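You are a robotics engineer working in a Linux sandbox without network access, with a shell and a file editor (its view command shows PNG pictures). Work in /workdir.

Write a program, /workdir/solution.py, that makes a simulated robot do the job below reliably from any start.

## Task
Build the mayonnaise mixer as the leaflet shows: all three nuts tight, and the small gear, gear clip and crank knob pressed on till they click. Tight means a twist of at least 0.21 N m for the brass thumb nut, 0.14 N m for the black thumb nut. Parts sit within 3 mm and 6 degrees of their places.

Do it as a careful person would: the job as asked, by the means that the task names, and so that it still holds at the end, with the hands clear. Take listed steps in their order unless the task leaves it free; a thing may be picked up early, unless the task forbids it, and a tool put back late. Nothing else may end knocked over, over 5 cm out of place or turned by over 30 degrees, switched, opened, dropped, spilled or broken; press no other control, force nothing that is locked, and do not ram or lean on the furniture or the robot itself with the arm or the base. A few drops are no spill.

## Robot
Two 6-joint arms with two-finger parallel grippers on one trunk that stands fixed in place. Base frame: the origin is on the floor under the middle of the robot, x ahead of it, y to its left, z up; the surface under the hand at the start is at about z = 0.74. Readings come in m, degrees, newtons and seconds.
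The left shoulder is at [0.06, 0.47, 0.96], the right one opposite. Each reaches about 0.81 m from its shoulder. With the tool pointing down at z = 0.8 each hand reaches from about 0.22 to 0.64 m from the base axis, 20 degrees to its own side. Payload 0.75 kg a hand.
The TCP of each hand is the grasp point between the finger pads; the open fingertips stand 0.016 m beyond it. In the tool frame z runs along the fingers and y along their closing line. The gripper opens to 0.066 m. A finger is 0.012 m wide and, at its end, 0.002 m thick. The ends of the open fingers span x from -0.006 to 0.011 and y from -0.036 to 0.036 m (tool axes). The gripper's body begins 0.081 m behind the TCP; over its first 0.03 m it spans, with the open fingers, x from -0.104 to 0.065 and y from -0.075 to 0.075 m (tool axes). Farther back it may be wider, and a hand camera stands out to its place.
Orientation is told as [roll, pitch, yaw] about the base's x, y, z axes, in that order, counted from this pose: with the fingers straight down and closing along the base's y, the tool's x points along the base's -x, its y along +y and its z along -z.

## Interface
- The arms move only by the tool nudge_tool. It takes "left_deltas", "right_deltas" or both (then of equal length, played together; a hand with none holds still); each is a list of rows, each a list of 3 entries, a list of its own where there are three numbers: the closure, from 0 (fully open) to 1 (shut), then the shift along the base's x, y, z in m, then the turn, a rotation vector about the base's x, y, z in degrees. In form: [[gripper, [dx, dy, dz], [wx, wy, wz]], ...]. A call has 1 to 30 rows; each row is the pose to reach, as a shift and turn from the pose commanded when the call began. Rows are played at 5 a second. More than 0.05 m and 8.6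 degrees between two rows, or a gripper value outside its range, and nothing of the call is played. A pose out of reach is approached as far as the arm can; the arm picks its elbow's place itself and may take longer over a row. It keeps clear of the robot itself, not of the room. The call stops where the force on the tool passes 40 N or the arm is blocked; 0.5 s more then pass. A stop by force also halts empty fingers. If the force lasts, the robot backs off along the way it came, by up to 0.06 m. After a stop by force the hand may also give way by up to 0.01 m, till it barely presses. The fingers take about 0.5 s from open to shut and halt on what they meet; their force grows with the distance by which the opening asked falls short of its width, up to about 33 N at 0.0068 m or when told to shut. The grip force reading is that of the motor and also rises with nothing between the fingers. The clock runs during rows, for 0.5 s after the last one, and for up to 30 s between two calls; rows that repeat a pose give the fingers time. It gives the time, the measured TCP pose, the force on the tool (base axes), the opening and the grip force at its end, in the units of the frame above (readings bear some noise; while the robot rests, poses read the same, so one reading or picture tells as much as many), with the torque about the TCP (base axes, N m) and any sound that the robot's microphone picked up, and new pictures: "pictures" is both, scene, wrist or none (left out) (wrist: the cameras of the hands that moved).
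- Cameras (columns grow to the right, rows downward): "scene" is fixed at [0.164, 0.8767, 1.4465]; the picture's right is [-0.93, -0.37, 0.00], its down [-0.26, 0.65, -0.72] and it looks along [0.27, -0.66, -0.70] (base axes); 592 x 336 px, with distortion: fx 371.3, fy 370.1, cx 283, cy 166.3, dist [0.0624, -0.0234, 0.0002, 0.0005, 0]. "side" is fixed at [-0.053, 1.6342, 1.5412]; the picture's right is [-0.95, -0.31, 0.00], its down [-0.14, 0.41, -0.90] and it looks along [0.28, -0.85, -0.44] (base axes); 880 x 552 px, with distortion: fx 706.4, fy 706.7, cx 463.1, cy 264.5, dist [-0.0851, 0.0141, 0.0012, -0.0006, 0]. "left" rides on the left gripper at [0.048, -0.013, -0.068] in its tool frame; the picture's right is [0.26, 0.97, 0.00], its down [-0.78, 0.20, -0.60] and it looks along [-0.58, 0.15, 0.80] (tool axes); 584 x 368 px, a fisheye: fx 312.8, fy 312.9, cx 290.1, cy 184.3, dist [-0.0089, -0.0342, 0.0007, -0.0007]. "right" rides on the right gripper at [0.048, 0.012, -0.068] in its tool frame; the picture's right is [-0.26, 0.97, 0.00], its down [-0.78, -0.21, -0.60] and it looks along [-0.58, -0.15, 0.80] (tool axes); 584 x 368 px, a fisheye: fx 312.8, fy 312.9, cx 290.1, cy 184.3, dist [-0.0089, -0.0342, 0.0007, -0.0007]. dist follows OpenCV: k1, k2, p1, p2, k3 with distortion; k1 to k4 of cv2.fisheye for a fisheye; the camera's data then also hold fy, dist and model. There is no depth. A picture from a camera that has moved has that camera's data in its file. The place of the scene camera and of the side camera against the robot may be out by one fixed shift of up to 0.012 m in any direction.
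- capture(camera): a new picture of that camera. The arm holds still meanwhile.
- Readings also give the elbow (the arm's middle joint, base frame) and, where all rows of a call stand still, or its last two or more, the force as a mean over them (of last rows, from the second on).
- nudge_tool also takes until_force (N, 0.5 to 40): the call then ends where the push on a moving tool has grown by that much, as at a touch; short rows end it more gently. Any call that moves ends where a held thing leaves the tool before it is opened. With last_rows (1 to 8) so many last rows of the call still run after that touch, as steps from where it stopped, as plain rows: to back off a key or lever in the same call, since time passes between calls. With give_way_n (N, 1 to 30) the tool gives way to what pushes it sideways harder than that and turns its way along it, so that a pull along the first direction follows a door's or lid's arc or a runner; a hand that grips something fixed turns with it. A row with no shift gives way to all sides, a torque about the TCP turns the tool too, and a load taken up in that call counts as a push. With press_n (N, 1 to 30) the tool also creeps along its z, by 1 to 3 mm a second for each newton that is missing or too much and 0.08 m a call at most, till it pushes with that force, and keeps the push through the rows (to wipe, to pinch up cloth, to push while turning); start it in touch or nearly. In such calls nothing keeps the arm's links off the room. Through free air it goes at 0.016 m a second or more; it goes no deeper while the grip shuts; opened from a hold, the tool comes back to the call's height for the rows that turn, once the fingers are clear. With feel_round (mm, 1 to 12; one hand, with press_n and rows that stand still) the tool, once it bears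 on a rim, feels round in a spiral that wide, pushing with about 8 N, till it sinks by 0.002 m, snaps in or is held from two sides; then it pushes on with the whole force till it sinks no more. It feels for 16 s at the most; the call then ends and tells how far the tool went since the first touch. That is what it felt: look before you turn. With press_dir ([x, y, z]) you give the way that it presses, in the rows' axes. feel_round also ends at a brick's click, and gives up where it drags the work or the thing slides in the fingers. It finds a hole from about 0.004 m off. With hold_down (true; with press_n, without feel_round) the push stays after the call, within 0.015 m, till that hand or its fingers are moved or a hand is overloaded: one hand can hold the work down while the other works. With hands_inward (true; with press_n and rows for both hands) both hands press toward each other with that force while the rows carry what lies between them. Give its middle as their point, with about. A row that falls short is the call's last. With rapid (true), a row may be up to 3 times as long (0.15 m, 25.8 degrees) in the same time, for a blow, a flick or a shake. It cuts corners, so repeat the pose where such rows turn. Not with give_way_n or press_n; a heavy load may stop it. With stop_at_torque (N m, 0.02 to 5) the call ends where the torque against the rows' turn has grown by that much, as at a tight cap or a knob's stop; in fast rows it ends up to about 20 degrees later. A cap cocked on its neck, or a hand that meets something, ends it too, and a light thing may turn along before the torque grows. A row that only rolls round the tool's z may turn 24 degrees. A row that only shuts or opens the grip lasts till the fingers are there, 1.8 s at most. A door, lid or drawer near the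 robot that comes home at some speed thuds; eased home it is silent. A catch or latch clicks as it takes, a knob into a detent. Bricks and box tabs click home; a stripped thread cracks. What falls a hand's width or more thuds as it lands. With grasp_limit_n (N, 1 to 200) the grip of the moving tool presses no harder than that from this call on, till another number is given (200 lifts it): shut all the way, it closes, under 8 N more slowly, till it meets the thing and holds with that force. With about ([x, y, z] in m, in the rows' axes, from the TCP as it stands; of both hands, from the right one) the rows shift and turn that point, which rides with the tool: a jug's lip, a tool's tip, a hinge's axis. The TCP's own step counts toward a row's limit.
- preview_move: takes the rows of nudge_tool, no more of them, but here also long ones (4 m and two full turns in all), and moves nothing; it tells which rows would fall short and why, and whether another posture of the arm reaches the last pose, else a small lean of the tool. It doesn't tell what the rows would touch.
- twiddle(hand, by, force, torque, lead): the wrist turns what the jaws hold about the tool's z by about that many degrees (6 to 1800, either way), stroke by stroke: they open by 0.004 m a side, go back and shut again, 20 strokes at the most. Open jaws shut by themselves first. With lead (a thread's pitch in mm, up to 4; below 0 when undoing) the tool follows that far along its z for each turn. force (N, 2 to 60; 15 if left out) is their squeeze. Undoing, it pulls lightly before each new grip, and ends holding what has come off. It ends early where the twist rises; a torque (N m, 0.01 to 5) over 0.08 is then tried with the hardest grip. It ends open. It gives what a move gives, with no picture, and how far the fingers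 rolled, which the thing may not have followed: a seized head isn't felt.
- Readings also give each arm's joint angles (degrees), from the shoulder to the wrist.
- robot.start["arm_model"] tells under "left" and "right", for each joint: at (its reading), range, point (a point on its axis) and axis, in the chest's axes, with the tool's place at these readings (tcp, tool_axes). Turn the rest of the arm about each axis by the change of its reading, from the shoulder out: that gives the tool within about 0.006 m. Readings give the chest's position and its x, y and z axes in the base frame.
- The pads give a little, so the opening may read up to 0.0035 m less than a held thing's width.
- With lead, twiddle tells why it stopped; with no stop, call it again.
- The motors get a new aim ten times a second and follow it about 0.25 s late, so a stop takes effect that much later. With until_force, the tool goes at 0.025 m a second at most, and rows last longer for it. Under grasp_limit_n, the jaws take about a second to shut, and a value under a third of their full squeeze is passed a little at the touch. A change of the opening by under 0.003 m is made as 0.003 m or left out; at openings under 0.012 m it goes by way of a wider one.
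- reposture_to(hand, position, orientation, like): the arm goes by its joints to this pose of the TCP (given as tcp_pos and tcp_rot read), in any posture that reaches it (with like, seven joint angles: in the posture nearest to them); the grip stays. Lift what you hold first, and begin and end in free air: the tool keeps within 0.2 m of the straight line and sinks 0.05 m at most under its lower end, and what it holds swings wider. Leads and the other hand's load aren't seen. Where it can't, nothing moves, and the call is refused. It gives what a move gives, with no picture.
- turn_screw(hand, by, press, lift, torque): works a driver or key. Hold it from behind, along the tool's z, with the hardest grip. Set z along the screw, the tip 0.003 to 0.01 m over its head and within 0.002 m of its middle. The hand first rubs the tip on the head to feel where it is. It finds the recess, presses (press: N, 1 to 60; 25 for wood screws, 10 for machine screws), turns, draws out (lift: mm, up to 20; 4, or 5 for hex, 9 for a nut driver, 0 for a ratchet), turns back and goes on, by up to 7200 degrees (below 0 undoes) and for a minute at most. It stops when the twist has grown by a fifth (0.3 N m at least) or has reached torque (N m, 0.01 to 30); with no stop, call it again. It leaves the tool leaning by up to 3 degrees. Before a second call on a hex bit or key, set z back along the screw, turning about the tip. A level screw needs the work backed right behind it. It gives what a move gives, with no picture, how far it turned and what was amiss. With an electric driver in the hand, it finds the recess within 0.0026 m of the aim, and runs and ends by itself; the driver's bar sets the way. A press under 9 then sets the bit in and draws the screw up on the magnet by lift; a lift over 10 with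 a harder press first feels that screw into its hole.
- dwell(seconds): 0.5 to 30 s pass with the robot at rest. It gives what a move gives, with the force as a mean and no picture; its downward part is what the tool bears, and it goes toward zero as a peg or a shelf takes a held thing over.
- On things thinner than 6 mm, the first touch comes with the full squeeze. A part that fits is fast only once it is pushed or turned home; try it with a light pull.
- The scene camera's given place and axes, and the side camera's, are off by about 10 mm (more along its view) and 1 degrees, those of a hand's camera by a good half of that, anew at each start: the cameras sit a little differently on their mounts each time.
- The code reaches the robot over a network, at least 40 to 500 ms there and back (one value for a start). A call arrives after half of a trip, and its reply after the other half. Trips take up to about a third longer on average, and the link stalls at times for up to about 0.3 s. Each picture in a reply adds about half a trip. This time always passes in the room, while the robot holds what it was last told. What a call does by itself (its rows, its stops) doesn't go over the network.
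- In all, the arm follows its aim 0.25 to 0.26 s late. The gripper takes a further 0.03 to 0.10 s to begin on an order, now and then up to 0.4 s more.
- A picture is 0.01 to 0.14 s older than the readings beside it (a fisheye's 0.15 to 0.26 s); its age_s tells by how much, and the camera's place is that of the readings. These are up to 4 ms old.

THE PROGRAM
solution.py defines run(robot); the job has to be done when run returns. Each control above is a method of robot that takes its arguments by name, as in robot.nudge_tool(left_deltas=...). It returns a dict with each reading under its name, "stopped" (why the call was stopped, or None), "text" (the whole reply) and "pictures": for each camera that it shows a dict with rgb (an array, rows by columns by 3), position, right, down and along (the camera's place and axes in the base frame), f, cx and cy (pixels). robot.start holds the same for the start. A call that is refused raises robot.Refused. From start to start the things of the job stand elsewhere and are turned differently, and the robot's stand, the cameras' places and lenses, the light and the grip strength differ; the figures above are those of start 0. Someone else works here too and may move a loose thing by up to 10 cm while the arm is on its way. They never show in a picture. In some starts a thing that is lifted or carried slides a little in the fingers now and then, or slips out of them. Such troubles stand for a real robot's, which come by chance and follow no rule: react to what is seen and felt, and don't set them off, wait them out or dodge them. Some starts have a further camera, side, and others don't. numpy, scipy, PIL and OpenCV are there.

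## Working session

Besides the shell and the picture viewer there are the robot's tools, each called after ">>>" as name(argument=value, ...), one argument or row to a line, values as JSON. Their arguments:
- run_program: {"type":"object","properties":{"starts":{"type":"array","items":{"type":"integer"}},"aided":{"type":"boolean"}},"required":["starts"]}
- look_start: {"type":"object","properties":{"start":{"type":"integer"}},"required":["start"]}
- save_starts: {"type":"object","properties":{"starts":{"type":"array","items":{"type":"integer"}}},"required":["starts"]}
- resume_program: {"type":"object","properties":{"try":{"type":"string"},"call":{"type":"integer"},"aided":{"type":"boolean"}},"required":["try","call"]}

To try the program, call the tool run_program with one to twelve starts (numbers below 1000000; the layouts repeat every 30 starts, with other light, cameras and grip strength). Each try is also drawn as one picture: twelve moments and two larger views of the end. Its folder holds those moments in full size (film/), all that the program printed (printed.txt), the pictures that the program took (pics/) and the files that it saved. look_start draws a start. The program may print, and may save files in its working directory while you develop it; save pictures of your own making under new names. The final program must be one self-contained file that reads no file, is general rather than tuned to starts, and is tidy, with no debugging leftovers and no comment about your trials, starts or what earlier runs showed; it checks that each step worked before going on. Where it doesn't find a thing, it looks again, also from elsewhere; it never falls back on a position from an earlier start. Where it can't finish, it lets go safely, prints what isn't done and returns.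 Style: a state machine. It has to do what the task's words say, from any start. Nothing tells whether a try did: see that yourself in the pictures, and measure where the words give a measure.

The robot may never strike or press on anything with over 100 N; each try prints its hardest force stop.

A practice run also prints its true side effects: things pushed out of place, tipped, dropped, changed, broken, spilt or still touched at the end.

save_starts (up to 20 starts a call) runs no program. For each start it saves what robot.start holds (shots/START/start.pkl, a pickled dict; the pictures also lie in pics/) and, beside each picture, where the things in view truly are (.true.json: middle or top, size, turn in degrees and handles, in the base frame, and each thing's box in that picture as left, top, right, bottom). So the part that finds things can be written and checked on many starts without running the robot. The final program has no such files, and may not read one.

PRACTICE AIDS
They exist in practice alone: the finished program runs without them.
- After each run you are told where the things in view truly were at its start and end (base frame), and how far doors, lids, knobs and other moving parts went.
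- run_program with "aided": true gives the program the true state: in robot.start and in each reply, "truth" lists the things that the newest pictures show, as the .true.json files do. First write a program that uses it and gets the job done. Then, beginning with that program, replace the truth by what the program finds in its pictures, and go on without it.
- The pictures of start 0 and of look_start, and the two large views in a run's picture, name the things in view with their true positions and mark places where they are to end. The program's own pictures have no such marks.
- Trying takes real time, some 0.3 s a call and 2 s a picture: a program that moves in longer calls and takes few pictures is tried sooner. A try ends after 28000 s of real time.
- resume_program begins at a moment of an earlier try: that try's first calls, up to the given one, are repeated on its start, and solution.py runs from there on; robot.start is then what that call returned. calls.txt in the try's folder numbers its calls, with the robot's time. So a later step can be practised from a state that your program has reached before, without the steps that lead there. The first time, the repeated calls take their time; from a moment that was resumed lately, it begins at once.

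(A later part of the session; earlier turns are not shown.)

```bash
cd /workdir; for s in 8 38 68 98 128 158; do echo "== $s"; tail -n 25 runs/028_start$s/log.txt | cut -c1-220; done; cat dev/m4.py
```

```text
== 8
[35 99s cpu4] shove [ 0. 11.  5.] tcp [-2.86  2.79  0.24 -1.07 -0.45 19.46] F [-0.4, -5.8, 3.6] op 12.9 beater [-116.  190.   58.] 4 -117.0 deck [  39. -249.] -90.0 None
[36 101s cpu4] shove [-11.   0.   5.] tcp [-3.51  2.18  0.26 -1.21 -0.35 19.55] F [10.5, -1.4, -1.5] op 12.6 beater [-116.  190.   57.] 3 -117.0 deck [  39. -249.] -90.0 None
[37 103s cpu4] shove [ -0. -11.   5.] tcp [-2.69 -0.98  0.54 -1.68 -0.68 19.84] F [0.5, 5.8, -7.2] op 12.6 beater [-116.  187.   58.] 3 -113.0 deck [  39. -249.] -90.0 None
[38 104s cpu4] shove [11.  0.  5.] tcp [-1.51 -2.91  0.96 -2.04 -1.17 20.27] F [-9.1, 0.0, -2.1] op 12.9 beater [-115.  185.   58.] 3 -109.0 deck [  39. -249.] -90.0 None
[39 106s cpu4] lift tcp [-2.42 -2.88  0.77 -1.54 -1.13 20.38] F [0.5, -1.4, -2.7] op 12.6 beater [-115.  185.   58.] 3 -109.0 deck [  39. -249.] -90.0 stopped in row 3 (left hand): 
[40 108s cpu4] eased tcp [-2.42 -2.88  0.77 -1.54 -1.13 20.38] F [1.0, -0.9, -0.6] op 12.6 beater [-115.  185.   58.] 3 -109.0 deck [  39. -249.] -90.0 None
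[40 108s cpu4] PLAN 3
[41 110s cpu4] shove [-5.  0.  2.] tcp [-2.81 -3.1   0.79 -1.58 -1.   20.44] F [2.8, -0.2, -3.9] op 12.6 beater [-115.  185.   58.] 3 -109.0 deck [  39. -249.] -90.0 None
[42 111s cpu4] shove [-8.  0.  2.] tcp [-2.91 -3.11  0.71 -1.57 -0.96 20.42] F [4.8, 1.2, -2.3] op 12.6 beater [-115.  185.   57.] 3 -109.0 deck [  39. -249.] -90.0 None
[43 113s cpu4] shove [-11.   0.   2.] tcp [-3.1  -3.33  0.82 -1.57 -0.87 20.37] F [7.4, -0.1, 0.8] op 12.6 beater [-116.  185.   57.] 3 -109.0 deck [  39. -249.] -90.0 None
[44 115s cpu4] shove [-14.   0.   2.] tcp [-4.99 -3.66  0.82 -1.55 -0.34 19.99] F [9.0, 0.8, 0.2] op 12.6 beater [-118.  185.   57.] 3 -110.0 deck [  38. -249.] -90.0 None
[45 117s cpu4] shove [-14.   0.   2.] tcp [-6.69 -3.58  0.82 -1.51  0.06 19.65] F [9.5, -0.2, -0.8] op 12.6 beater [-119.  185.   57.] 3 -110.0 deck [  38. -249.] -90.0 None
[46 119s cpu4] lift tcp [-6.77 -1.84  1.3  -0.86  0.25 19.5 ] F [0.5, 0.6, 0.5] op 12.6 beater [-120.  186.   58.] 4 -111.0 deck [  37. -249.] -89.0 stopped in row 3 (left hand): 
[47 121s cpu4] eased tcp [-6.77 -1.84  1.3  -0.86  0.25 19.5 ] F [-0.3, 0.6, 0.0] op 12.6 beater [-120.  186.   58.] 4 -111.0 deck [  37. -249.] -89.0 None
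[47 121s cpu4] PLAN 4
[48 122s cpu4] tip [0. 1. 0.] tcp [-7.13 -0.82  0.9  -5.19  0.39 18.89] F [6.9, -8.7, -4.9] op 12.6 beater [-120.  186.   58.] 4 -111.0 deck [  37. -249.] -89.0 None
[49 124s cpu4] tip [0. 1. 0.] tcp [-7.34  1.3   0.81 -9.5   0.36 18.37] F [4.2, -6.9, -7.3] op 12.6 beater [-120.  187.   58.] 4 -113.0 deck [  37. -249.] -89.0 None
[50 125s cpu4] tip [0. 1. 0.] tcp [ -7.75   3.12   0.12 -13.85   0.53  18.11] F [2.1, -4.5, 2.8] op 12.6 beater [-120.  188.   58.] 5 -113.0 deck [  37. -249.] -89.0 None
[51 127s cpu4] lift tcp [ -7.55   4.37   0.49 -13.32   0.92  18.32] F [0.8, 0.1, 0.6] op 12.6 beater [-120.  189.   58.] 5 -115.0 deck [  37. -249.] -89.0 stopped in row 3 (left hand): 
[52 128s cpu4] eased tcp [ -7.53   4.35   0.5  -13.36   0.94  18.36] F [0.6, -0.6, 1.0] op 12.6 beater [-120.  189.   58.] 5 -115.0 deck [  37. -249.] -89.0 None
[52 128s cpu4] PLAN 5
[53 130s cpu4] lift tcp [ -7.4    4.93   0.61 -12.58   1.27  18.49] F [1.0, 0.5, 1.5] op 12.6 beater [-120.  190.   58.] 5 -116.0 deck [  37. -249.] -89.0 stopped in row 2 (left hand): 
[54 132s cpu4] eased tcp [ -7.38   4.93   0.61 -12.61   1.26  18.49] F [1.6, 0.5, 1.5] op 12.6 beater [-120.  190.   58.] 5 -116.0 deck [  37. -249.] -89.0 None
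[55 133s cpu4] end tcp [ -7.39   4.84   0.52 -12.63   1.26  18.52] F [0.9, -0.8, 1.7] op 12.6 beater [-120.  190.   58.] 5 -116.0 deck [  37. -249.] -89.0 None
[56 137s cpu4] end tcp [ -7.39   4.84   0.52 -12.63   1.26  18.52] F [0.9, -0.8, 1.7] op 12.6 beater [-120.  190.   58.] 5 -116.0 deck [  37. -249.] -89.0 None
== 38
[34 81s cpu5] shove [-8.  0.  2.] tcp [ 0.13 -9.5   1.26 -1.38 -0.6  18.92] F [7.6, 0.2, -2.5] op 12.5 beater [-114.  180.   58.] 1 -104.0 deck [  39. -250.] -90.0 None
[35 83s cpu5] shove [-11.   0.   2.] tcp [-0.44 -9.28  1.3  -1.44 -0.48 18.59] F [8.6, 0.4, -2.1] op 12.5 beater [-114.  180.   57.] 1 -105.0 deck [  39. -250.] -90.0 None
[36 84s cpu5] shove [-14.   0.   2.] tcp [-1.54 -9.42  1.23 -1.4  -0.32 18.3 ] F [13.1, -1.2, -0.1] op 12.5 beater [-115.  181.   57.] 1 -105.0 deck [  39. -250.] -90.0 None
[37 86s cpu5] shove [-14.   0.   2.] tcp [-1.63 -9.34  1.14 -1.44 -0.36 18.16] F [10.8, -0.2, 0.0] op 12.5 beater [-115.  181.   57.] 1 -105.0 deck [  39. -250.] -90.0 None
[38 88s cpu5] lift tcp [-1.68 -7.98  1.75 -0.97 -0.15 17.88] F [-1.0, 0.1, 1.2] op 12.5 beater [-116.  182.   58.] 2 -107.0 deck [  39. -249.] -90.0 stopped in row 2 (left hand): 
[39 88s cpu5] eased tcp [-1.68 -7.98  1.75 -0.97 -0.15 17.88] F [-1.2, 0.6, 1.2] op 12.5 beater [-116.  182.   58.] 2 -107.0 deck [  39. -249.] -90.0 None
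[39 88s cpu5] PLAN 4
[40 90s cpu5] tip [0. 1. 0.] tcp [-2.18 -5.93  1.47 -5.2   0.26 17.76] F [7.7, -8.1, -4.7] op 12.5 beater [-116.  182.   58.] 2 -107.0 deck [  39. -249.] -90.0 None
[41 91s cpu5] tip [0. 1. 0.] tcp [-2.61 -3.63  1.53 -9.2   0.44 17.37] F [5.7, -7.1, -7.8] op 12.5 beater [-116.  184.   58.] 2 -110.0 deck [  39. -249.] -90.0 None
[42 92s cpu5] tip [0. 1. 0.] tcp [ -2.89  -1.22   0.6  -13.51   0.91  17.33] F [2.6, -5.6, 0.9] op 12.5 beater [-116.  185.   58.] 2 -111.0 deck [  39. -249.] -90.0 None
[43 94s cpu5] lift tcp [ -2.5    0.83   1.42 -12.92   1.21  17.78] F [0.9, 0.2, -0.3] op 12.5 beater [-116.  187.   58.] 3 -113.0 deck [  39. -249.] -90.0 stopped in row 3 (left hand): 
[44 95s cpu5] eased tcp [ -2.48   0.73   1.44 -12.97   1.21  17.79] F [1.5, 0.3, -0.4] op 12.5 beater [-116.  187.   58.] 3 -113.0 deck [  39. -249.] -90.0 None
[44 95s cpu5] PLAN 5
[45 96s cpu5] lift tcp [ -2.6    1.41   1.66 -12.32   1.36  17.72] F [1.0, -0.3, -0.8] op 12.9 beater [-116.  188.   58.] 3 -115.0 deck [  39. -249.] -90.0 stopped in row 3 (left hand): 
[46 97s cpu5] eased tcp [ -2.59   1.41   1.67 -12.36   1.36  17.72] F [0.9, 0.2, 0.2] op 12.5 beater [-116.  188.   58.] 3 -115.0 deck [  39. -249.] -90.0 None
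[46 97s cpu5] PLAN 0
[47 98s cpu5] shove [0. 5. 2.] tcp [ -2.57   1.6    1.57 -12.41   1.4   17.74] F [-1.5, -1.9, 0.2] op 12.5 beater [-116.  188.   58.] 3 -115.0 deck [  39. -249.] -90.0 None
[48 100s cpu5] shove [0. 8. 2.] tcp [ -2.58   2.37   1.61 -12.66   1.39  17.75] F [0.1, -5.2, 1.0] op 12.9 beater [-116.  188.   58.] 3 -115.0 deck [  39. -249.] -90.0 None
[49 101s cpu5] shove [ 0. 11.  2.] tcp [ -2.66   3.15   1.53 -12.72   1.39  17.66] F [-0.6, -6.1, 1.3] op 12.9 beater [-116.  189.   58.] 4 -116.0 deck [  39. -249.] -90.0 None
[50 103s cpu5] shove [ 0. 14.  2.] tcp [ -2.6    5.31   1.21 -12.89   1.46  17.66] F [-2.7, -6.2, 3.7] op 12.9 beater [-117.  191.   58.] 4 -118.0 deck [  39. -249.] -90.0 None
[51 104s cpu5] shove [ 0. 14.  2.] tcp [ -2.86   8.03   0.76 -12.95   1.7   17.82] F [-2.1, -5.4, 5.4] op 12.9 beater [-117.  193.   57.] 4 -121.0 deck [  39. -249.] -90.0 None
[52 106s cpu5] lift tcp [ -2.66   9.7    1.09 -12.38   1.86  18.14] F [0.7, 2.1, 1.8] op 12.5 beater [-117.  195.   57.] 4 -124.0 deck [  39. -249.] -90.0 stopped in row 3 (left hand): 
[53 107s cpu5] eased tcp [ -2.65   9.6    1.11 -12.42   1.88  18.18] F [0.1, 0.3, 2.0] op 12.5 beater [-117.  194.   57.] 4 -124.0 deck [  39. -249.] -90.0 None
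[54 108s cpu5] end tcp [ -2.62   9.6    1.1  -12.47   1.89  18.18] F [0.4, 0.0, 0.7] op 12.5 beater [-117.  194.   57.] 4 -124.0 deck [  39. -249.] -90.0 None
[55 112s cpu5] end tcp [ -2.62   9.6    1.1  -12.47   1.89  18.18] F [0.4, 0.0, 0.7] op 12.5 beater [-117.  194.   57.] 4 -124.0 deck [  39. -249.] -90.0 None
== 68
[36 80s cpu4] eased tcp [-2.25 -1.61  0.92 -0.1   0.86  0.92] F [-1.7, 0.5, 1.7] op 12.6 beater [-117.  189.   58.] 2 -121.0 deck [  38. -249.] -90.0 None
[36 80s cpu4] PLAN 4
[37 81s cpu4] tip [0. 1. 0.] tcp [-3.32  0.15  0.38 -4.31  0.26  0.54] F [5.3, -6.3, -1.1] op 12.6 beater [-117.  189.   57.] 1 -121.0 deck [  38. -249.] -90.0 None
[38 82s cpu4] tip [0. 1. 0.] tcp [-3.33  2.12  0.08 -8.72 -0.06  0.2 ] F [7.8, -6.6, -1.6] op 12.6 beater [-117.  190.   57.] 1 -122.0 deck [  38. -249.] -90.0 None
[39 84s cpu4] tip [0. 1. 0.] tcp [ -3.65   3.78  -0.28 -13.25  -0.26   0.36] F [2.1, -4.5, 5.4] op 12.9 beater [-117.  191.   57.] 1 -122.0 deck [  38. -249.] -90.0 None
[40 86s cpu4] lift tcp [ -3.2    5.14  -0.03 -12.77   0.16   0.84] F [0.3, -1.0, -0.8] op 12.9 beater [-117.  192.   57.] 2 -123.0 deck [  38. -249.] -90.0 stopped in row 3 (left hand): 
[41 86s cpu4] eased tcp [ -3.07   5.15  -0.01 -12.83   0.2    0.95] F [1.1, -1.4, -1.0] op 12.9 beater [-117.  192.   57.] 2 -123.0 deck [  38. -249.] -90.0 None
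[41 86s cpu4] PLAN 5
[42 88s cpu4] lift tcp [ -3.28   5.64   0.05 -12.44   0.47   1.38] F [-1.4, -0.9, -2.1] op 12.9 beater [-117.  193.   57.] 2 -124.0 deck [  38. -249.] -90.0 stopped in row 3 (left hand): 
[43 89s cpu4] eased tcp [ -3.26   5.73   0.06 -12.48   0.52   1.46] F [-0.9, 0.0, -1.2] op 12.9 beater [-117.  193.   57.] 2 -124.0 deck [  38. -249.] -90.0 None
[43 89s cpu4] PLAN 0
[44 90s cpu4] shove [0. 5. 2.] tcp [ -3.24   6.13  -0.01 -12.54   0.61   1.44] F [-2.3, -3.0, -2.7] op 12.9 beater [-117.  193.   57.] 3 -124.0 deck [  38. -249.] -90.0 None
[45 92s cpu4] shove [0. 8. 2.] tcp [ -3.13   6.54  -0.1  -12.58   0.6    1.53] F [2.0, -4.0, 2.6] op 12.6 beater [-117.  193.   57.] 3 -124.0 deck [  38. -249.] -90.0 None
[46 93s cpu4] shove [ 0. 11.  2.] tcp [ -3.24   7.5   -0.16 -12.88   0.57   1.6 ] F [-0.4, -5.1, 3.2] op 12.6 beater [-117.  194.   57.] 3 -124.0 deck [  38. -249.] -90.0 None
[47 95s cpu4] shove [ 0. 14.  2.] tcp [ -3.07  10.05  -0.75 -12.82   0.54   1.31] F [-0.7, -6.0, 2.7] op 12.6 beater [-117.  196.   57.] 4 -127.0 deck [  38. -249.] -90.0 None
[48 96s cpu4] shove [ 0. 14.  2.] tcp [ -2.65  12.51  -0.73 -12.83   0.73   1.62] F [-0.2, -6.6, 3.6] op 12.6 beater [-117.  198.   57.] 4 -130.0 deck [  38. -249.] -90.0 None
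[49 98s cpu5] lift tcp [ -2.22  13.49  -0.62 -11.98   1.04   1.72] F [0.6, -1.4, -0.9] op 12.6 beater [-116.  199.   57.] 5 -132.0 deck [  38. -249.] -90.0 stopped in row 3 (left hand): 
[50 99s cpu5] eased tcp [ -2.21  13.4   -0.7  -12.01   1.07   1.74] F [1.0, -0.3, -0.9] op 12.6 beater [-117.  199.   57.] 5 -132.0 deck [  38. -249.] -90.0 None
[50 99s cpu5] PLAN 1
[51 100s cpu5] twist 10 tcp [ -3.76  11.21  -0.69 -12.63   0.08  11.91] F [7.3, -3.4, -3.0] op 12.9 beater [-117.  196.   57.] 5 -126.0 deck [  38. -249.] -90.0 None
[52 102s cpu5] twist 10 tcp [ -4.69  10.23  -0.72 -12.89  -0.92  21.98] F [7.4, -1.8, -1.8] op 12.9 beater [-118.  195.   57.] 6 -123.0 deck [  38. -249.] -90.0 None
[53 104s cpu5] lift tcp [ -5.9   11.86  -0.28 -12.27  -0.32  22.55] F [-2.4, 0.8, 3.2] op 12.9 beater [-119.  197.   57.] 6 -125.0 deck [  38. -249.] -90.0 stopped in row 3 (left hand): 
[54 104s cpu5] eased tcp [ -5.97  11.75  -0.27 -12.34  -0.29  22.59] F [-1.4, 1.2, 3.0] op 12.9 beater [-119.  196.   57.] 6 -125.0 deck [  38. -249.] -90.0 None
[55 106s cpu5] end tcp [ -5.96  11.67  -0.27 -12.37  -0.29  22.68] F [-1.0, 1.8, 3.2] op 12.6 beater [-119.  196.   57.] 6 -125.0 deck [  38. -249.] -90.0 None
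[56 109s cpu5] end tcp [ -5.96  11.67  -0.27 -12.37  -0.29  22.68] F [-1.0, 1.8, 3.2] op 12.6 beater [-119.  196.   57.] 6 -125.0 deck [  38. -249.] -90.0 None
== 98
[34 86s cpu5] shove [0. 5. 2.] tcp [ -2.16   9.33  -0.48 -11.06   0.8    0.13] F [-0.4, -3.5, 0.6] op 12.7 beater [-116.  196.   57.] 3 -128.0 deck [  38. -249.] -90.0 None
[35 88s cpu5] shove [0. 8. 2.] tcp [ -2.09  10.31  -0.8  -10.93   0.82   0.09] F [2.3, -5.6, 0.6] op 12.7 beater [-116.  197.   57.] 4 -129.0 deck [  38. -249.] -90.0 None
[36 90s cpu5] shove [ 0. 11.  2.] tcp [ -1.87  11.69  -0.89 -11.01   0.74   0.04] F [0.2, -7.3, 3.9] op 12.7 beater [-116.  198.   57.] 5 -130.0 deck [  38. -249.] -90.0 None
[37 92s cpu5] shove [ 0. 14.  2.] tcp [ -0.76  16.1   -1.25 -11.04   0.82   0.22] F [-0.1, -6.6, 3.3] op 12.7 beater [-115.  202.   56.] 5 -135.0 deck [  38. -249.] -90.0 None
[38 93s cpu5] shove [ 0. 14.  2.] tcp [  2.47  24.81  -2.05 -10.84   0.8    0.81] F [-3.0, -2.3, 2.6] op 12.7 beater [-112.  209.   56.] 6 -148.0 deck [  39. -249.] -90.0 None
[39 95s cpu5] lift tcp [  2.45  24.88  -1.89 -10.39   1.14   1.08] F [0.6, -0.4, -0.3] op 12.7 beater [-112.  210.   56.] 6 -149.0 deck [  38. -249.] -90.0 stopped in row 2 (left hand): 
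[40 96s cpu5] eased tcp [  2.48  24.88  -1.88 -10.47   1.16   1.1 ] F [1.0, -0.1, 1.0] op 12.7 beater [-112.  210.   56.] 6 -148.0 deck [  38. -249.] -90.0 None
[40 96s cpu5] PLAN 1
[41 98s cpu5] twist 10 tcp [  0.29  24.23  -1.89 -10.86   0.21  11.05] F [9.1, -4.6, 0.1] op 12.7 beater [-114.  208.   56.] 6 -145.0 deck [  38. -249.] -90.0 None
[42 100s cpu5] twist 10 tcp [ -2.72  21.98  -1.87 -11.21  -0.68  21.45] F [9.5, -5.2, 0.0] op 12.7 beater [-115.  205.   56.] 6 -140.0 deck [  38. -249.] -90.0 None
[43 102s cpu5] lift tcp [ -6.25  22.98  -0.98 -10.54   0.24  21.7 ] F [-4.3, 2.5, 5.0] op 12.7 beater [-119.  206.   56.] 6 -140.0 deck [  37. -248.] -89.0 stopped in row 3 (left hand): 
[44 103s cpu5] eased tcp [ -6.32  22.59  -0.96 -10.64   0.31  21.76] F [-3.9, 2.8, 5.6] op 12.7 beater [-119.  206.   56.] 6 -139.0 deck [  37. -248.] -89.0 None
[44 103s cpu5] PLAN 2
[45 104s cpu5] shove [0. 7. 5.] tcp [ -6.44  22.98  -1.08 -10.55   0.25  21.66] F [-4.4, -0.8, 1.2] op 12.7 beater [-119.  206.   56.] 6 -139.0 deck [  37. -248.] -89.0 None
[46 106s cpu5] shove [-7.  0.  5.] tcp [ -7.15  21.96  -1.18 -10.46   0.5   21.66] F [-1.4, 1.7, 0.0] op 12.7 beater [-120.  205.   56.] 6 -138.0 deck [  37. -248.] -89.0 None
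[47 108s cpu5] shove [-0. -7.  5.] tcp [ -7.51  18.15  -0.48 -10.66   0.55  21.88] F [-2.2, 4.3, -0.9] op 12.7 beater [-120.  202.   56.] 6 -133.0 deck [  37. -248.] -89.0 None
[48 109s cpu5] shove [7. 0. 5.] tcp [ -6.96  17.47  -0.11 -10.49   0.68  22.1 ] F [-10.2, 3.2, 1.8] op 12.7 beater [-120.  201.   57.] 6 -132.0 deck [  37. -248.] -89.0 None
[49 111s cpu5] shove [ 0. 11.  5.] tcp [ -7.17  17.67  -0.31 -10.43   0.69  22.06] F [-5.6, -3.6, 2.8] op 12.7 beater [-120.  201.   57.] 6 -132.0 deck [  37. -248.] -89.0 None
[50 113s cpu5] shove [-11.   0.   5.] tcp [ -8.05  16.55  -0.4  -10.48   1.02  22.34] F [4.2, 1.9, -0.4] op 12.7 beater [-121.  201.   56.] 6 -131.0 deck [  37. -248.] -89.0 None
[51 114s cpu5] shove [ -0. -11.   5.] tcp [ -7.82  13.13   0.41 -10.61   1.16  22.67] F [-2.2, 6.3, -4.5] op 12.7 beater [-121.  198.   57.] 5 -126.0 deck [  37. -248.] -89.0 None
[52 116s cpu5] shove [11.  0.  5.] tcp [ -1.37  14.5    0.57 -10.32   0.09  23.8 ] F [-10.1, 1.4, -2.4] op 12.7 beater [-114.  199.   57.] 5 -126.0 deck [  39. -247.] -90.0 None
[53 118s cpu5] lift tcp [-2.49 14.96  0.88 -9.32  0.85 24.35] F [0.1, 0.7, 1.0] op 12.7 beater [-115.  200.   57.] 5 -127.0 deck [  38. -247.] -90.0 stopped in row 3 (left hand): 
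[54 119s cpu5] eased tcp [-2.56 14.86  0.79 -9.37  0.88 24.43] F [0.0, 0.8, 2.2] op 12.7 beater [-115.  200.   57.] 5 -127.0 deck [  38. -247.] -90.0 None
[55 120s cpu5] end tcp [-2.55 14.75  0.8  -9.41  0.9  24.46] F [-0.5, 0.1, 2.0] op 12.7 beater [-115.  199.   57.] 5 -127.0 deck [  38. -247.] -90.0 None
[56 124s cpu5] end tcp [-2.55 14.75  0.8  -9.41  0.9  24.46] F [-0.5, 0.1, 2.0] op 12.7 beater [-115.  199.   57.] 5 -127.0 deck [  38. -247.] -90.0 None
== 128
[33 80s cpu5] twist 10 tcp [  1.85  22.18  -2.11 -11.07   0.22  11.42] F [9.3, -5.4, -5.5] op 12.7 beater [-111.  207.   56.] 5 -144.0 deck [  39. -250.] -90.0 None
[34 81s cpu5] twist 10 tcp [ -0.07  20.21  -2.16 -11.39  -0.66  21.54] F [10.5, -6.0, -4.7] op 13.0 beater [-112.  205.   56.] 6 -140.0 deck [  39. -250.] -90.0 None
[35 83s cpu5] lift tcp [ -2.63  20.88   3.04 -10.72   0.4   21.47] F [-3.2, 2.2, 9.7] op 12.5 beater [-116.  204.   56.] 6 -137.0 deck [  38. -249.] -90.0 stopped in row 4 (left hand): 
[36 84s cpu5] eased tcp [ -2.8   20.59   3.06 -10.8    0.49  21.64] F [-4.0, 2.0, 8.1] op 12.5 beater [-116.  203.   56.] 6 -137.0 deck [  38. -249.] -90.0 None
[36 84s cpu5] PLAN 2
[37 86s cpu5] shove [0. 7. 5.] tcp [ -2.84  20.98   2.94 -10.7    0.53  21.69] F [-4.6, -1.0, 6.1] op 12.5 beater [-116.  204.   56.] 6 -137.0 deck [  38. -249.] -90.0 None
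[38 87s cpu5] shove [-7.  0.  5.] tcp [ -3.33  19.78   2.91 -10.95   0.79  21.99] F [2.8, 1.2, 4.0] op 12.5 beater [-116.  203.   56.] 6 -136.0 deck [  38. -249.] -90.0 None
[39 88s cpu5] shove [-0. -7.  5.] tcp [ -3.48  16.83   3.69 -11.14   0.86  22.18] F [-1.6, 4.7, 0.4] op 12.7 beater [-117.  200.   57.] 6 -132.0 deck [  38. -249.] -90.0 None
[40 90s cpu5] shove [7. 0. 5.] tcp [ -3.18  16.46   3.79 -11.19   0.77  22.32] F [-10.7, 3.8, 4.1] op 12.7 beater [-116.  200.   57.] 6 -131.0 deck [  38. -249.] -90.0 None
[41 91s cpu5] shove [ 0. 11.  5.] tcp [ -3.39  17.06   3.49 -11.14   0.77  22.29] F [-4.8, -3.7, 7.2] op 12.7 beater [-116.  200.   57.] 6 -131.0 deck [  38. -249.] -90.0 None
[42 93s cpu5] shove [-11.   0.   5.] tcp [ -4.09  16.81   3.29 -11.06   1.09  22.47] F [6.5, 1.0, 1.6] op 12.5 beater [-117.  200.   56.] 6 -131.0 deck [  38. -249.] -90.0 None
[43 94s cpu5] shove [ -0. -11.   5.] tcp [ -3.88  13.69   4.   -11.43   1.05  22.88] F [-0.7, 6.0, -0.6] op 12.7 beater [-117.  197.   57.] 6 -127.0 deck [  38. -249.] -90.0 None
[44 96s cpu5] shove [11.  0.  5.] tcp [ -3.3   13.38   4.05 -11.35   0.99  23.4 ] F [-11.7, 3.6, 3.4] op 12.7 beater [-117.  197.   57.] 6 -126.0 deck [  38. -249.] -90.0 None
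[45 98s cpu5] lift tcp [ -3.69  14.35   4.61 -10.49   1.38  23.82] F [-0.1, 0.9, 1.7] op 12.5 beater [-117.  198.   57.] 6 -128.0 deck [  38. -249.] -90.0 stopped in row 3 (left hand): 
[46 98s cpu5] eased tcp [ -3.67  14.15   4.63 -10.56   1.43  23.86] F [-1.2, 0.0, 1.4] op 12.5 beater [-117.  198.   57.] 5 -128.0 deck [  38. -249.] -90.0 None
[46 98s cpu5] PLAN 3
[47 100s cpu5] shove [-5.  0.  2.] tcp [ -4.24  14.04   4.45 -10.6    1.54  23.96] F [2.6, -0.4, -2.5] op 12.5 beater [-117.  198.   57.] 5 -128.0 deck [  38. -249.] -90.0 None
[48 101s cpu5] shove [-8.  0.  2.] tcp [ -4.45  13.83   4.44 -10.6    1.57  23.93] F [7.7, -0.2, -0.2] op 12.5 beater [-117.  198.   57.] 5 -128.0 deck [  38. -249.] -90.0 None
[49 103s cpu5] shove [-11.   0.   2.] tcp [ -4.73  13.62   4.37 -10.63   1.71  24.06] F [10.5, 1.0, -1.4] op 12.5 beater [-117.  198.   57.] 5 -127.0 deck [  38. -249.] -90.0 None
[50 104s cpu5] shove [-14.   0.   2.] tcp [ -5.92  12.78   4.25 -10.93   1.97  24.09] F [13.1, -1.2, -1.4] op 12.5 beater [-119.  197.   56.] 5 -126.0 deck [  38. -249.] -90.0 None
[51 106s cpu5] shove [-14.   0.   2.] tcp [ -6.6   12.35   4.41 -11.25   2.1   24.21] F [12.0, -0.1, 0.1] op 12.5 beater [-119.  196.   57.] 5 -126.0 deck [  38. -249.] -90.0 None
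[52 108s cpu5] lift tcp [ -5.7   13.46   4.76 -11.03   1.98  24.39] F [0.4, 2.0, 2.9] op 12.5 beater [-119.  197.   57.] 5 -127.0 deck [  38. -249.] -90.0 stopped in row 2 (left hand): 
[53 109s cpu5] eased tcp [ -5.67  12.57   4.99 -11.41   1.91  24.34] F [-2.6, 2.9, 3.5] op 12.5 beater [-119.  196.   57.] 5 -126.0 deck [  38. -249.] -90.0 None
[54 110s cpu5] end tcp [ -5.65  12.37   4.92 -11.47   1.95  24.33] F [-2.7, 2.0, 3.1] op 12.5 beater [-119.  196.   57.] 5 -126.0 deck [  38. -249.] -90.0 None
[55 114s cpu5] end tcp [ -5.65  12.37   4.92 -11.47   1.95  24.33] F [-2.7, 2.0, 3.1] op 12.5 beater [-119.  196.   57.] 5 -125.0 deck [  38. -249.] -90.0 None
== 158
[33 92s cpu4] shove [-7.  0.  5.] tcp [-2.23  9.96 -0.15  0.85  0.7  20.48] F [5.8, -0.6, -4.7] op 12.6 beater [-116.  197.   57.] 2 -130.0 deck [  39. -249.] -90.0 None
[34 93s cpu4] shove [-0. -7.  5.] tcp [-1.9   7.99  0.27  0.38  0.65 20.73] F [2.5, 2.2, -2.0] op 12.6 beater [-116.  195.   57.] 2 -127.0 deck [  39. -249.] -90.0 None
[35 95s cpu4] shove [7. 0. 5.] tcp [-1.67  7.71  0.27  0.23  0.56 20.83] F [-5.6, -0.4, 0.0] op 12.6 beater [-115.  194.   58.] 2 -127.0 deck [  39. -249.] -90.0 None
[36 97s cpu4] shove [ 0. 11.  5.] tcp [-1.84  8.98 -0.11  0.11  0.62 20.9 ] F [-1.3, -5.2, 4.7] op 12.6 beater [-116.  196.   57.] 2 -128.0 deck [  39. -249.] -90.0 None
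[37 98s cpu4] shove [-11.   0.   5.] tcp [-2.29  8.33 -0.15 -0.07  0.83 20.93] F [9.5, -1.0, -1.7] op 12.6 beater [-116.  196.   57.] 2 -128.0 deck [  39. -249.] -90.0 None
[38 100s cpu4] shove [ -0. -11.   5.] tcp [-1.98  5.91  0.51 -0.5   0.54 21.04] F [-0.1, 7.1, -3.9] op 12.2 beater [-116.  193.   58.] 2 -125.0 deck [  39. -249.] -90.0 None
[39 102s cpu4] shove [11.  0.  5.] tcp [-1.34  6.11  0.72 -0.73  0.38 21.07] F [-10.9, 0.6, 0.2] op 12.6 beater [-115.  193.   58.] 2 -124.0 deck [  39. -249.] -90.0 None
[40 104s cpu4] lift tcp [-1.85  6.99  0.43 -0.23  0.63 21.04] F [1.5, -0.2, 0.2] op 12.6 beater [-115.  194.   58.] 2 -127.0 deck [  39. -249.] -90.0 stopped in row 3 (left hand): 
[41 105s cpu4] eased tcp [-1.84  6.98  0.44 -0.26  0.67 21.13] F [0.4, -0.2, 0.6] op 12.6 beater [-115.  194.   58.] 2 -127.0 deck [  39. -249.] -90.0 None
[41 105s cpu4] PLAN 3
[42 107s cpu4] shove [-5.  0.  2.] tcp [-2.11  6.67  0.42 -0.31  0.76 21.3 ] F [4.3, -0.8, -1.7] op 12.6 beater [-116.  194.   57.] 2 -127.0 deck [  39. -249.] -90.0 None
[43 108s cpu4] shove [-8.  0.  2.] tcp [-2.47  6.34  0.47 -0.53  0.87 21.4 ] F [8.3, -1.5, -0.6] op 12.6 beater [-116.  194.   57.] 1 -126.0 deck [  39. -249.] -90.0 None
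[44 110s cpu4] shove [-11.   0.   2.] tcp [-2.57  6.14  0.47 -0.53  0.93 21.47] F [8.8, 0.2, 0.1] op 12.6 beater [-116.  194.   57.] 1 -126.0 deck [  39. -249.] -90.0 None
[45 112s cpu4] shove [-14.   0.   2.] tcp [-3.01  5.71  0.31 -0.66  1.07 21.53] F [11.3, 0.3, 0.2] op 12.6 beater [-116.  194.   57.] 1 -126.0 deck [  39. -249.] -90.0 None
[46 114s cpu4] shove [-14.   0.   2.] tcp [-3.12  5.7   0.33 -0.65  1.14 21.5 ] F [11.4, -0.6, -0.3] op 12.6 beater [-116.  194.   57.] 1 -126.0 deck [  39. -249.] -90.0 None
[47 116s cpu4] lift tcp [-2.5   6.9   0.71 -0.42  1.1  21.53] F [1.5, -0.3, 0.4] op 12.6 beater [-116.  194.   58.] 2 -127.0 deck [  39. -249.] -90.0 stopped in row 2 (left hand): 
[48 117s cpu4] eased tcp [-2.49  6.89  0.72 -0.46  1.13 21.57] F [1.6, 0.1, 0.8] op 12.6 beater [-116.  194.   58.] 2 -127.0 deck [  39. -249.] -90.0 None
[48 117s cpu4] PLAN 4
[49 118s cpu4] tip [0. 1. 0.] tcp [-2.89  8.79  0.23 -4.48  1.63 21.38] F [8.1, -7.3, -5.1] op 12.6 beater [-116.  195.   57.] 2 -128.0 deck [  39. -249.] -90.0 None
[50 120s cpu4] tip [0. 1. 0.] tcp [-2.34 11.43 -0.11 -8.56  2.4  21.15] F [1.2, -3.6, 2.1] op 12.6 beater [-116.  197.   57.] 2 -131.0 deck [  39. -249.] -90.0 None
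[51 122s cpu4] tip [0. 1. 0.] tcp [ -2.16  13.57  -0.7  -12.72   2.76  20.68] F [2.4, -5.4, 1.7] op 12.6 beater [-116.  198.   57.] 2 -133.0 deck [  39. -249.] -90.0 None
[52 124s cpu4] lift tcp [ -1.79  14.33  -0.25 -12.33   2.92  20.78] F [2.2, -1.5, 0.1] op 12.6 beater [-116.  199.   57.] 3 -133.0 deck [  39. -249.] -90.0 stopped in row 2 (left hand): 
[53 125s cpu4] eased tcp [ -1.78  14.32  -0.24 -12.38   2.93  20.79] F [1.3, 0.7, 1.1] op 12.6 beater [-116.  199.   57.] 3 -133.0 deck [  39. -249.] -90.0 None
[54 126s cpu4] end tcp [ -1.76  14.32  -0.33 -12.4    2.95  20.88] F [1.0, 0.1, 1.1] op 12.6 beater [-116.  199.   57.] 3 -133.0 deck [  39. -249.] -90.0 None
[55 130s cpu4] end tcp [ -1.76  14.32  -0.33 -12.4    2.95  20.88] F [1.0, 0.1, 1.1] op 12.6 beater [-116.  199.   57.] 3 -133.0 deck [  39. -249.] -90.0 None
def main(robot):
    job=Assembly(robot); sc=job.scene; hand=sc.hands[0]; sc.use(hand); calibrate(hand,sc.obstacles())
    sc.hands=[hand]; sc.clutter=upright(ROOM_FOR_LEAFLET); b=job.step=job.thing=sc.named('beater'); sc.named('jar').pose=shift(z=18)
    b.pose=shift(-114,190,1)@spin(2,-122); job.look_at_part(); job.plan_move(); grip=job.grip
    T=grasp(hand,b.part,grip,b.pose,sc.obstacles(),sc.hiders(b)); hand.load=b.part.shape,squared(inv(hand.tool)@T,grip)
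    O=np.array([465,48,752.]); T0=hand.tool; point=apply(hand.load[1],grip.touch)
    def tell(*a):
        t=LOG.truth['beater'][0]; d=LOG.truth['gear deck'][0]
        note(*a,'tcp',twist(hand.tool,T0),'F',hand.reply['left_contact_force'],'op',hand.opening,'beater',(np.array(t['centre'])*1000-O).round(),t['tilt'],t['yaw'],'deck',(np.array(d['centre'])*1000-O).round()[:2],d['yaw'],str(hand.reply['stopped'])[:30])
    def shove(F,T=None,rest=2):
        hand.follow(hand.joints_for(np.array([hand.tool if T is None else T]*2)),push=hand.pushing(np.array(F,float),point),touching=True,rest=rest); tell('shove',F)
    def free():
        hand.straight_to(shift(z=LIFT)@hand.tool,8,until_force=16); tell('lift'); ok=not hand.reply['stopped']
        if not ok: ease(hand); tell('eased')
        return ok
    tell('start',heading(hand.tool[:3,1]),grip.lean)
    def push(way):
        for f in (5,8,11,14,14): shove(f*unit(way)+2*Z)
    def screw(a):
        hand.straight_to(turn(a*Z,T[:3,3])@hand.tool,touching=True,rest=2); tell('twist',a)
    def rock():
        for f in (7,11):
            for way in (90,180,270,0): shove(f*spin(2,way)[:3,0]+5*Z)
    def tip(way,a=12):
        for k in range(3): hand.straight_to(turn(a/3*np.cross(Z,way),T[:3,3])@hand.tool,touching=True,rest=1); tell('tip',way)
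    plans=[lambda:push(Y),lambda:(screw(10),screw(10)),rock,lambda:push(-X),lambda:tip(Y),lambda:None]
    k=int(abs(robot.start['left_tcp_pos'][0]*1e4+robot.start['right_tcp_pos'][1]*1e4))
    k=PLAN.get(tuple(robot.start['left_tcp_pos']),k)%6
    for j in range(6):
        note('PLAN',(k+j)%6); plans[(k+j)%6]()
        if free(): note('FREE'); break
    hand.nudge([np.zeros(6)]*2,pictures='both'); tell('end')
    robot.dwell(seconds=3); tell('end')
PLAN={(0.3275, 0.2606, 1.0816): 0, (0.368, 0.2574, 1.0338): 1, (0.4273, 0.3401, 1.0299): 2, (0.3893, 0.3071, 1.0694): 3, (0.3367, 0.248, 1.0469): 4, (0.2958, 0.1943, 1.0938): 5}
```

```bash
cd /workdir; cat src/70_handling.py
```

```text
# ----------------------------------------------------------------------------
# What a hand does with a part.
# ----------------------------------------------------------------------------
THIN = 3.5    # the opening doesn't tell whether a thing thinner than this is held


def work_fingers(hand, width, **options):
    hand.set_opening(width)
    return hand.nudge([np.zeros(6)], **options)


def go_straight(hand, T, step=12.0, **options):
    reply = hand.straight_to(T, step, **options)
    if reply['stopped'] or hand.fell_short:
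        raise Trouble(f'the {hand.name} hand did not get through ({reply["stopped"] or "out of reach"})')
    return reply


def squared(held, grip):
    """The pose of a part in the tool frame once the pads have centred it and set it square."""
    touch = apply(held, grip.touch)
    closing = held[:3, :3] @ grip.pose[:3, 1]
    return shift(y=-touch[1]) @ swing(closing, Y, touch) @ held


def holding(hand, grip):
    return hand.closure == 1 and abs(hand.opening - grip.width + 1.2) < 2.2


def grasp(hand, part, grip, T, obstacles, hiders):
    """Takes a last look at a part that is about at that pose, and shuts the fingers on it. Gives its pose as seen."""
    hand.set_opening(grip.opening)
    view = look_from(hand, hand.joints_for(T @ grip.pose @ shift(z=-STANDOFF)), obstacles)
    fit = refit([view], part, T, hiders, 1.5, 1.5)
    note('last look', fit.score, fit.count, twist(fit.pose @ pose(grip.touch), T @ pose(grip.touch)))
    if fit.score < 0.3:
        raise Trouble(f'the {part.name} is not before the fingers')
    tool = fit.pose @ grip.pose @ shift(z=2.0 * (grip.width < THIN))
    go_straight(hand, tool @ shift(z=-20))
    hand.settle(tool @ shift(z=-20), (0, 0, 10), 1.2, 2)
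    go_straight(hand, tool, 6)
    hand.settle(tool, (0, 0, 10), 1.5, 2)
    work_fingers(hand, 0)
    note('gripped', hand.opening, grip.width, twist(np.eye(4), inv(hand.tool) @ tool), hand.squeeze)
    if not holding(hand, grip):
        raise Trouble(f'the fingers missed the {part.name}')
    return fit.pose


def drag(hand, point, step):
    """Slides what the fingers hold at that point over its ground, bit by bit and with no more force than it takes.
    Gives the shift that it has made."""
    begin, gone, force = hand.tool, np.zeros(3), 6.0
    for _ in range(30):
        if (step - gone) @ unit(step) < 2 or force > 26 or hand.reply['stopped']:
            break
        way, before = unit(step - gone), gone
        hand.follow(hand.joints_for(pose(gone + way * [[2], [4]]) @ begin), push=hand.pushing(force * way, point), touching=True)
        gone = (apply(hand.tool, point) - apply(begin, point)) * (1, 1, 0)
        note('drag', force, gone, twist(hand.tool, begin)[2:], hand.opening, hand.reply[hand.name + '_contact_force'], [t['centre'] + [t['yaw'], t['tilt']] for t in LOG.truth.get('gear deck', [])])
        force += np.interp((gone - before) @ way, (1, 3, 5, 9), (2, 0, 0, -2))
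    ease(hand)
    return (apply(hand.tool, point) - apply(begin, point)) * (1, 1, 0)


def measure_load(hand, part, grip):
    """Finds where the part is in the fingers; it may have slid or swung between the pads."""
    view, held = hand.view(), hand.load[1]
    view.pose, view.blockers = hand.mount, view.blockers[:1]
    down, touch = -hand.tool[2, :3] * (1, 0, 1), apply(held, grip.touch)

    def fit(slide, swung):
        guess = pose(slide * down) @ turn(swung * Y, touch) @ held
        found = fit_shape([view], part.shape, guess, [1.5, 0.4, 1.5, 1.5, 4, 2], 10, pivot=grip.touch, axes=held[:3, :3].T)
        found.score -= 0.04 * bool(slide or swung)
        return found
    best = max((fit(slide, swung) for slide in (0, 3.5, 7) for swung in (0, -7, 7, -15, 15)), key=lambda found: found.score)
    note('in hand', best.score, best.count, hand.opening, twist(best.pose @ pose(grip.touch), held @ pose(grip.touch)))
    if grip.width < THIN and best.score < 0.25:
        work_fingers(hand, grip.opening)
    if not holding(hand, grip):
        raise Trouble(f'the {part.name} is not in the fingers')
    if best.score > 0.3:
        hand.load = part.shape, best.pose


def height_over(hand, goal):
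    """How far the held part is above its goal."""
    return float((hand.tool @ hand.load[1])[2, 3] - goal[2, 3])


def tool_for(hand, goal, above=0.0):
    return shift(z=above) @ goal @ inv(hand.load[1])


def bear_down(hand, goal, force, circle=0.0, **options):
    """Pushes the held part straight down from the height where it is. It goes round its goal in a widening
    spiral meanwhile if a radius is given."""
    tip = hand.load[1][:3, 3]
    miss = (goal[:3, 3] - apply(hand.tool, tip)) * (1, 1, 0)
    turns = np.linspace(0, 3, 22) if circle else np.zeros(1)
    spiral = circle * np.sqrt(turns / 3)[:, None] * spin(2, 360 * turns)[:, :3, 0]
    path = hand.joints + hand.wrist_step(tip, miss + np.vstack([[np.zeros(3)] * 2, spiral, [np.zeros(3)]]))
    hand.side[1] = 1
    ramp = np.minimum(np.arange(1, len(path) + 1) / 3, 1)[:, None]
    return hand.follow(path, push=ramp * hand.pushing(-force * Z, tip), touching=True, **options)


def slide_on(hand, goal, depth, entered):
    """Lowers the held part onto its peg or into its hole, which begins at that height over the goal. False if it
    doesn't get down to the height at which it has entered."""
    tip = hand.load[1][:3, 3]
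    hand.steer(tool_for(hand, goal, depth + 3.5), tip)
    hand.settle(tool_for(hand, goal, depth + 3), tip)
    note('aimed', twist(hand.tool @ hand.load[1], goal))
    hand.steer(tool_for(hand, goal, max(depth - 4.5, -0.5)), tip, 2.0, touching=True)
    for circle in (0, 2, 3.5, 5):
        note('entering', circle, height_over(hand, goal) - depth, twist(hand.tool @ hand.load[1], goal)[:2])
        if height_over(hand, goal) < entered or hand.reply['stopped']:
            break
        bear_down(hand, goal, 4.5, circle)
    return height_over(hand, goal) < entered


def push_home(hand, goal, within):
    """Takes a part that has entered its place down till it is that near its seat, if it can."""
    tip = hand.load[1][:3, 3]
    if height_over(hand, goal) > 3:
        along = shift(z=-height_over(hand, goal)) @ hand.tool
        hand.steer(blend(along, tool_for(hand, goal), 0.3), tip, 3.0, touching=True)
    for force, circle, near in ((3, 0, 0.8), (6, 1.5, within - 0.8), (9, 2.5, within)):
        note('seating', force, twist(hand.tool @ hand.load[1], goal))
        if height_over(hand, goal) < near:
            break
        bear_down(hand, goal, force, circle)


def press_down(hand, goal, forces, clicks):
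    """Bears down harder and harder till more than so many clicks have been heard, or the fingers slide past the goal."""
    for force in forces:
        if hand.clicks > clicks or height_over(hand, goal) < -3 or hand.reply['stopped']:
            break
        bear_down(hand, goal, force, rest=3)
        note('press', force, twist(hand.tool @ hand.load[1], goal), brief(hand.reply))
    ease(hand)
    return hand.clicks > clicks


def ease(hand):
    """Takes the push off."""
    hand.follow([hand.joints], touching=True)


def back_off(hand):
    """Leaves a place with open fingers along the tool, or with a load straight up, as far as the arm can."""
    hand.straight_to(shift(z=LIFT) @ hand.tool if hand.load else hand.tool @ shift(z=-STANDOFF), 9)


def pressing_tools(top):
    """Tool poses in which the lower corners of the fingertips touch a level top, and each one's corner in the tool frame."""
    way, lean = grid(np.arange(0, 360, 15), np.arange(-60, 61, 10))
    corners = np.column_stack([4 + 5.5 * np.sign(lean), 0 * way, 0 * way + FINGERTIP])
    return top @ spin(2, way) @ spin(1, 180 - lean) @ pose(-corners), corners


def best_stroke(hand, centre, G, opening, obstacles):
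    """The best clockwise sweep about the z axis of a pose that the arm can make with the tool at G in it: its worth,
    where it begins, and how many degrees it has. A long one is good, and so is a bent elbow."""
    ways = -np.arange(0, 360, 5)
    tools = centre @ spin(2, ways) @ G
    q = hand.joints_for(tools)
    ok = (hand.margin(q) > 2) & (q[:, 4] > 22) & (np.abs(np.roll(q, -1, 0) - q).max(1) < 16)
    ok[ok] = clearance(tools[ok], gripper_points(opening), obstacles, 14.0) > 1.5
    strokes = []
    for bend in (36, 44, 52, 60):
        fine = np.tile(ok & (q[:, 2] > bend), 2)
        lengths = [5 * max(np.argmin(fine[k:]) - 1, 0) for k in range(len(ways))]
        strokes.append((np.log(max(max(lengths) - 12, 0.1)) + bend / 22, ways[np.argmax(lengths)], max(lengths)))
    return max(strokes)


def sweep(hand, centre, G, begin, end, sink=0.0, pace=7.8, **options):
    """Turns the tool about the z axis of a pose, from one way to another, while it sinks."""
    shares = np.linspace(0, 1, 2 + int(abs(end - begin) / pace))[1:]
    return hand.follow(hand.joints_for(shift(z=-sink * shares) @ centre @ spin(2, begin + (end - begin) * shares) @ G), **options)
```

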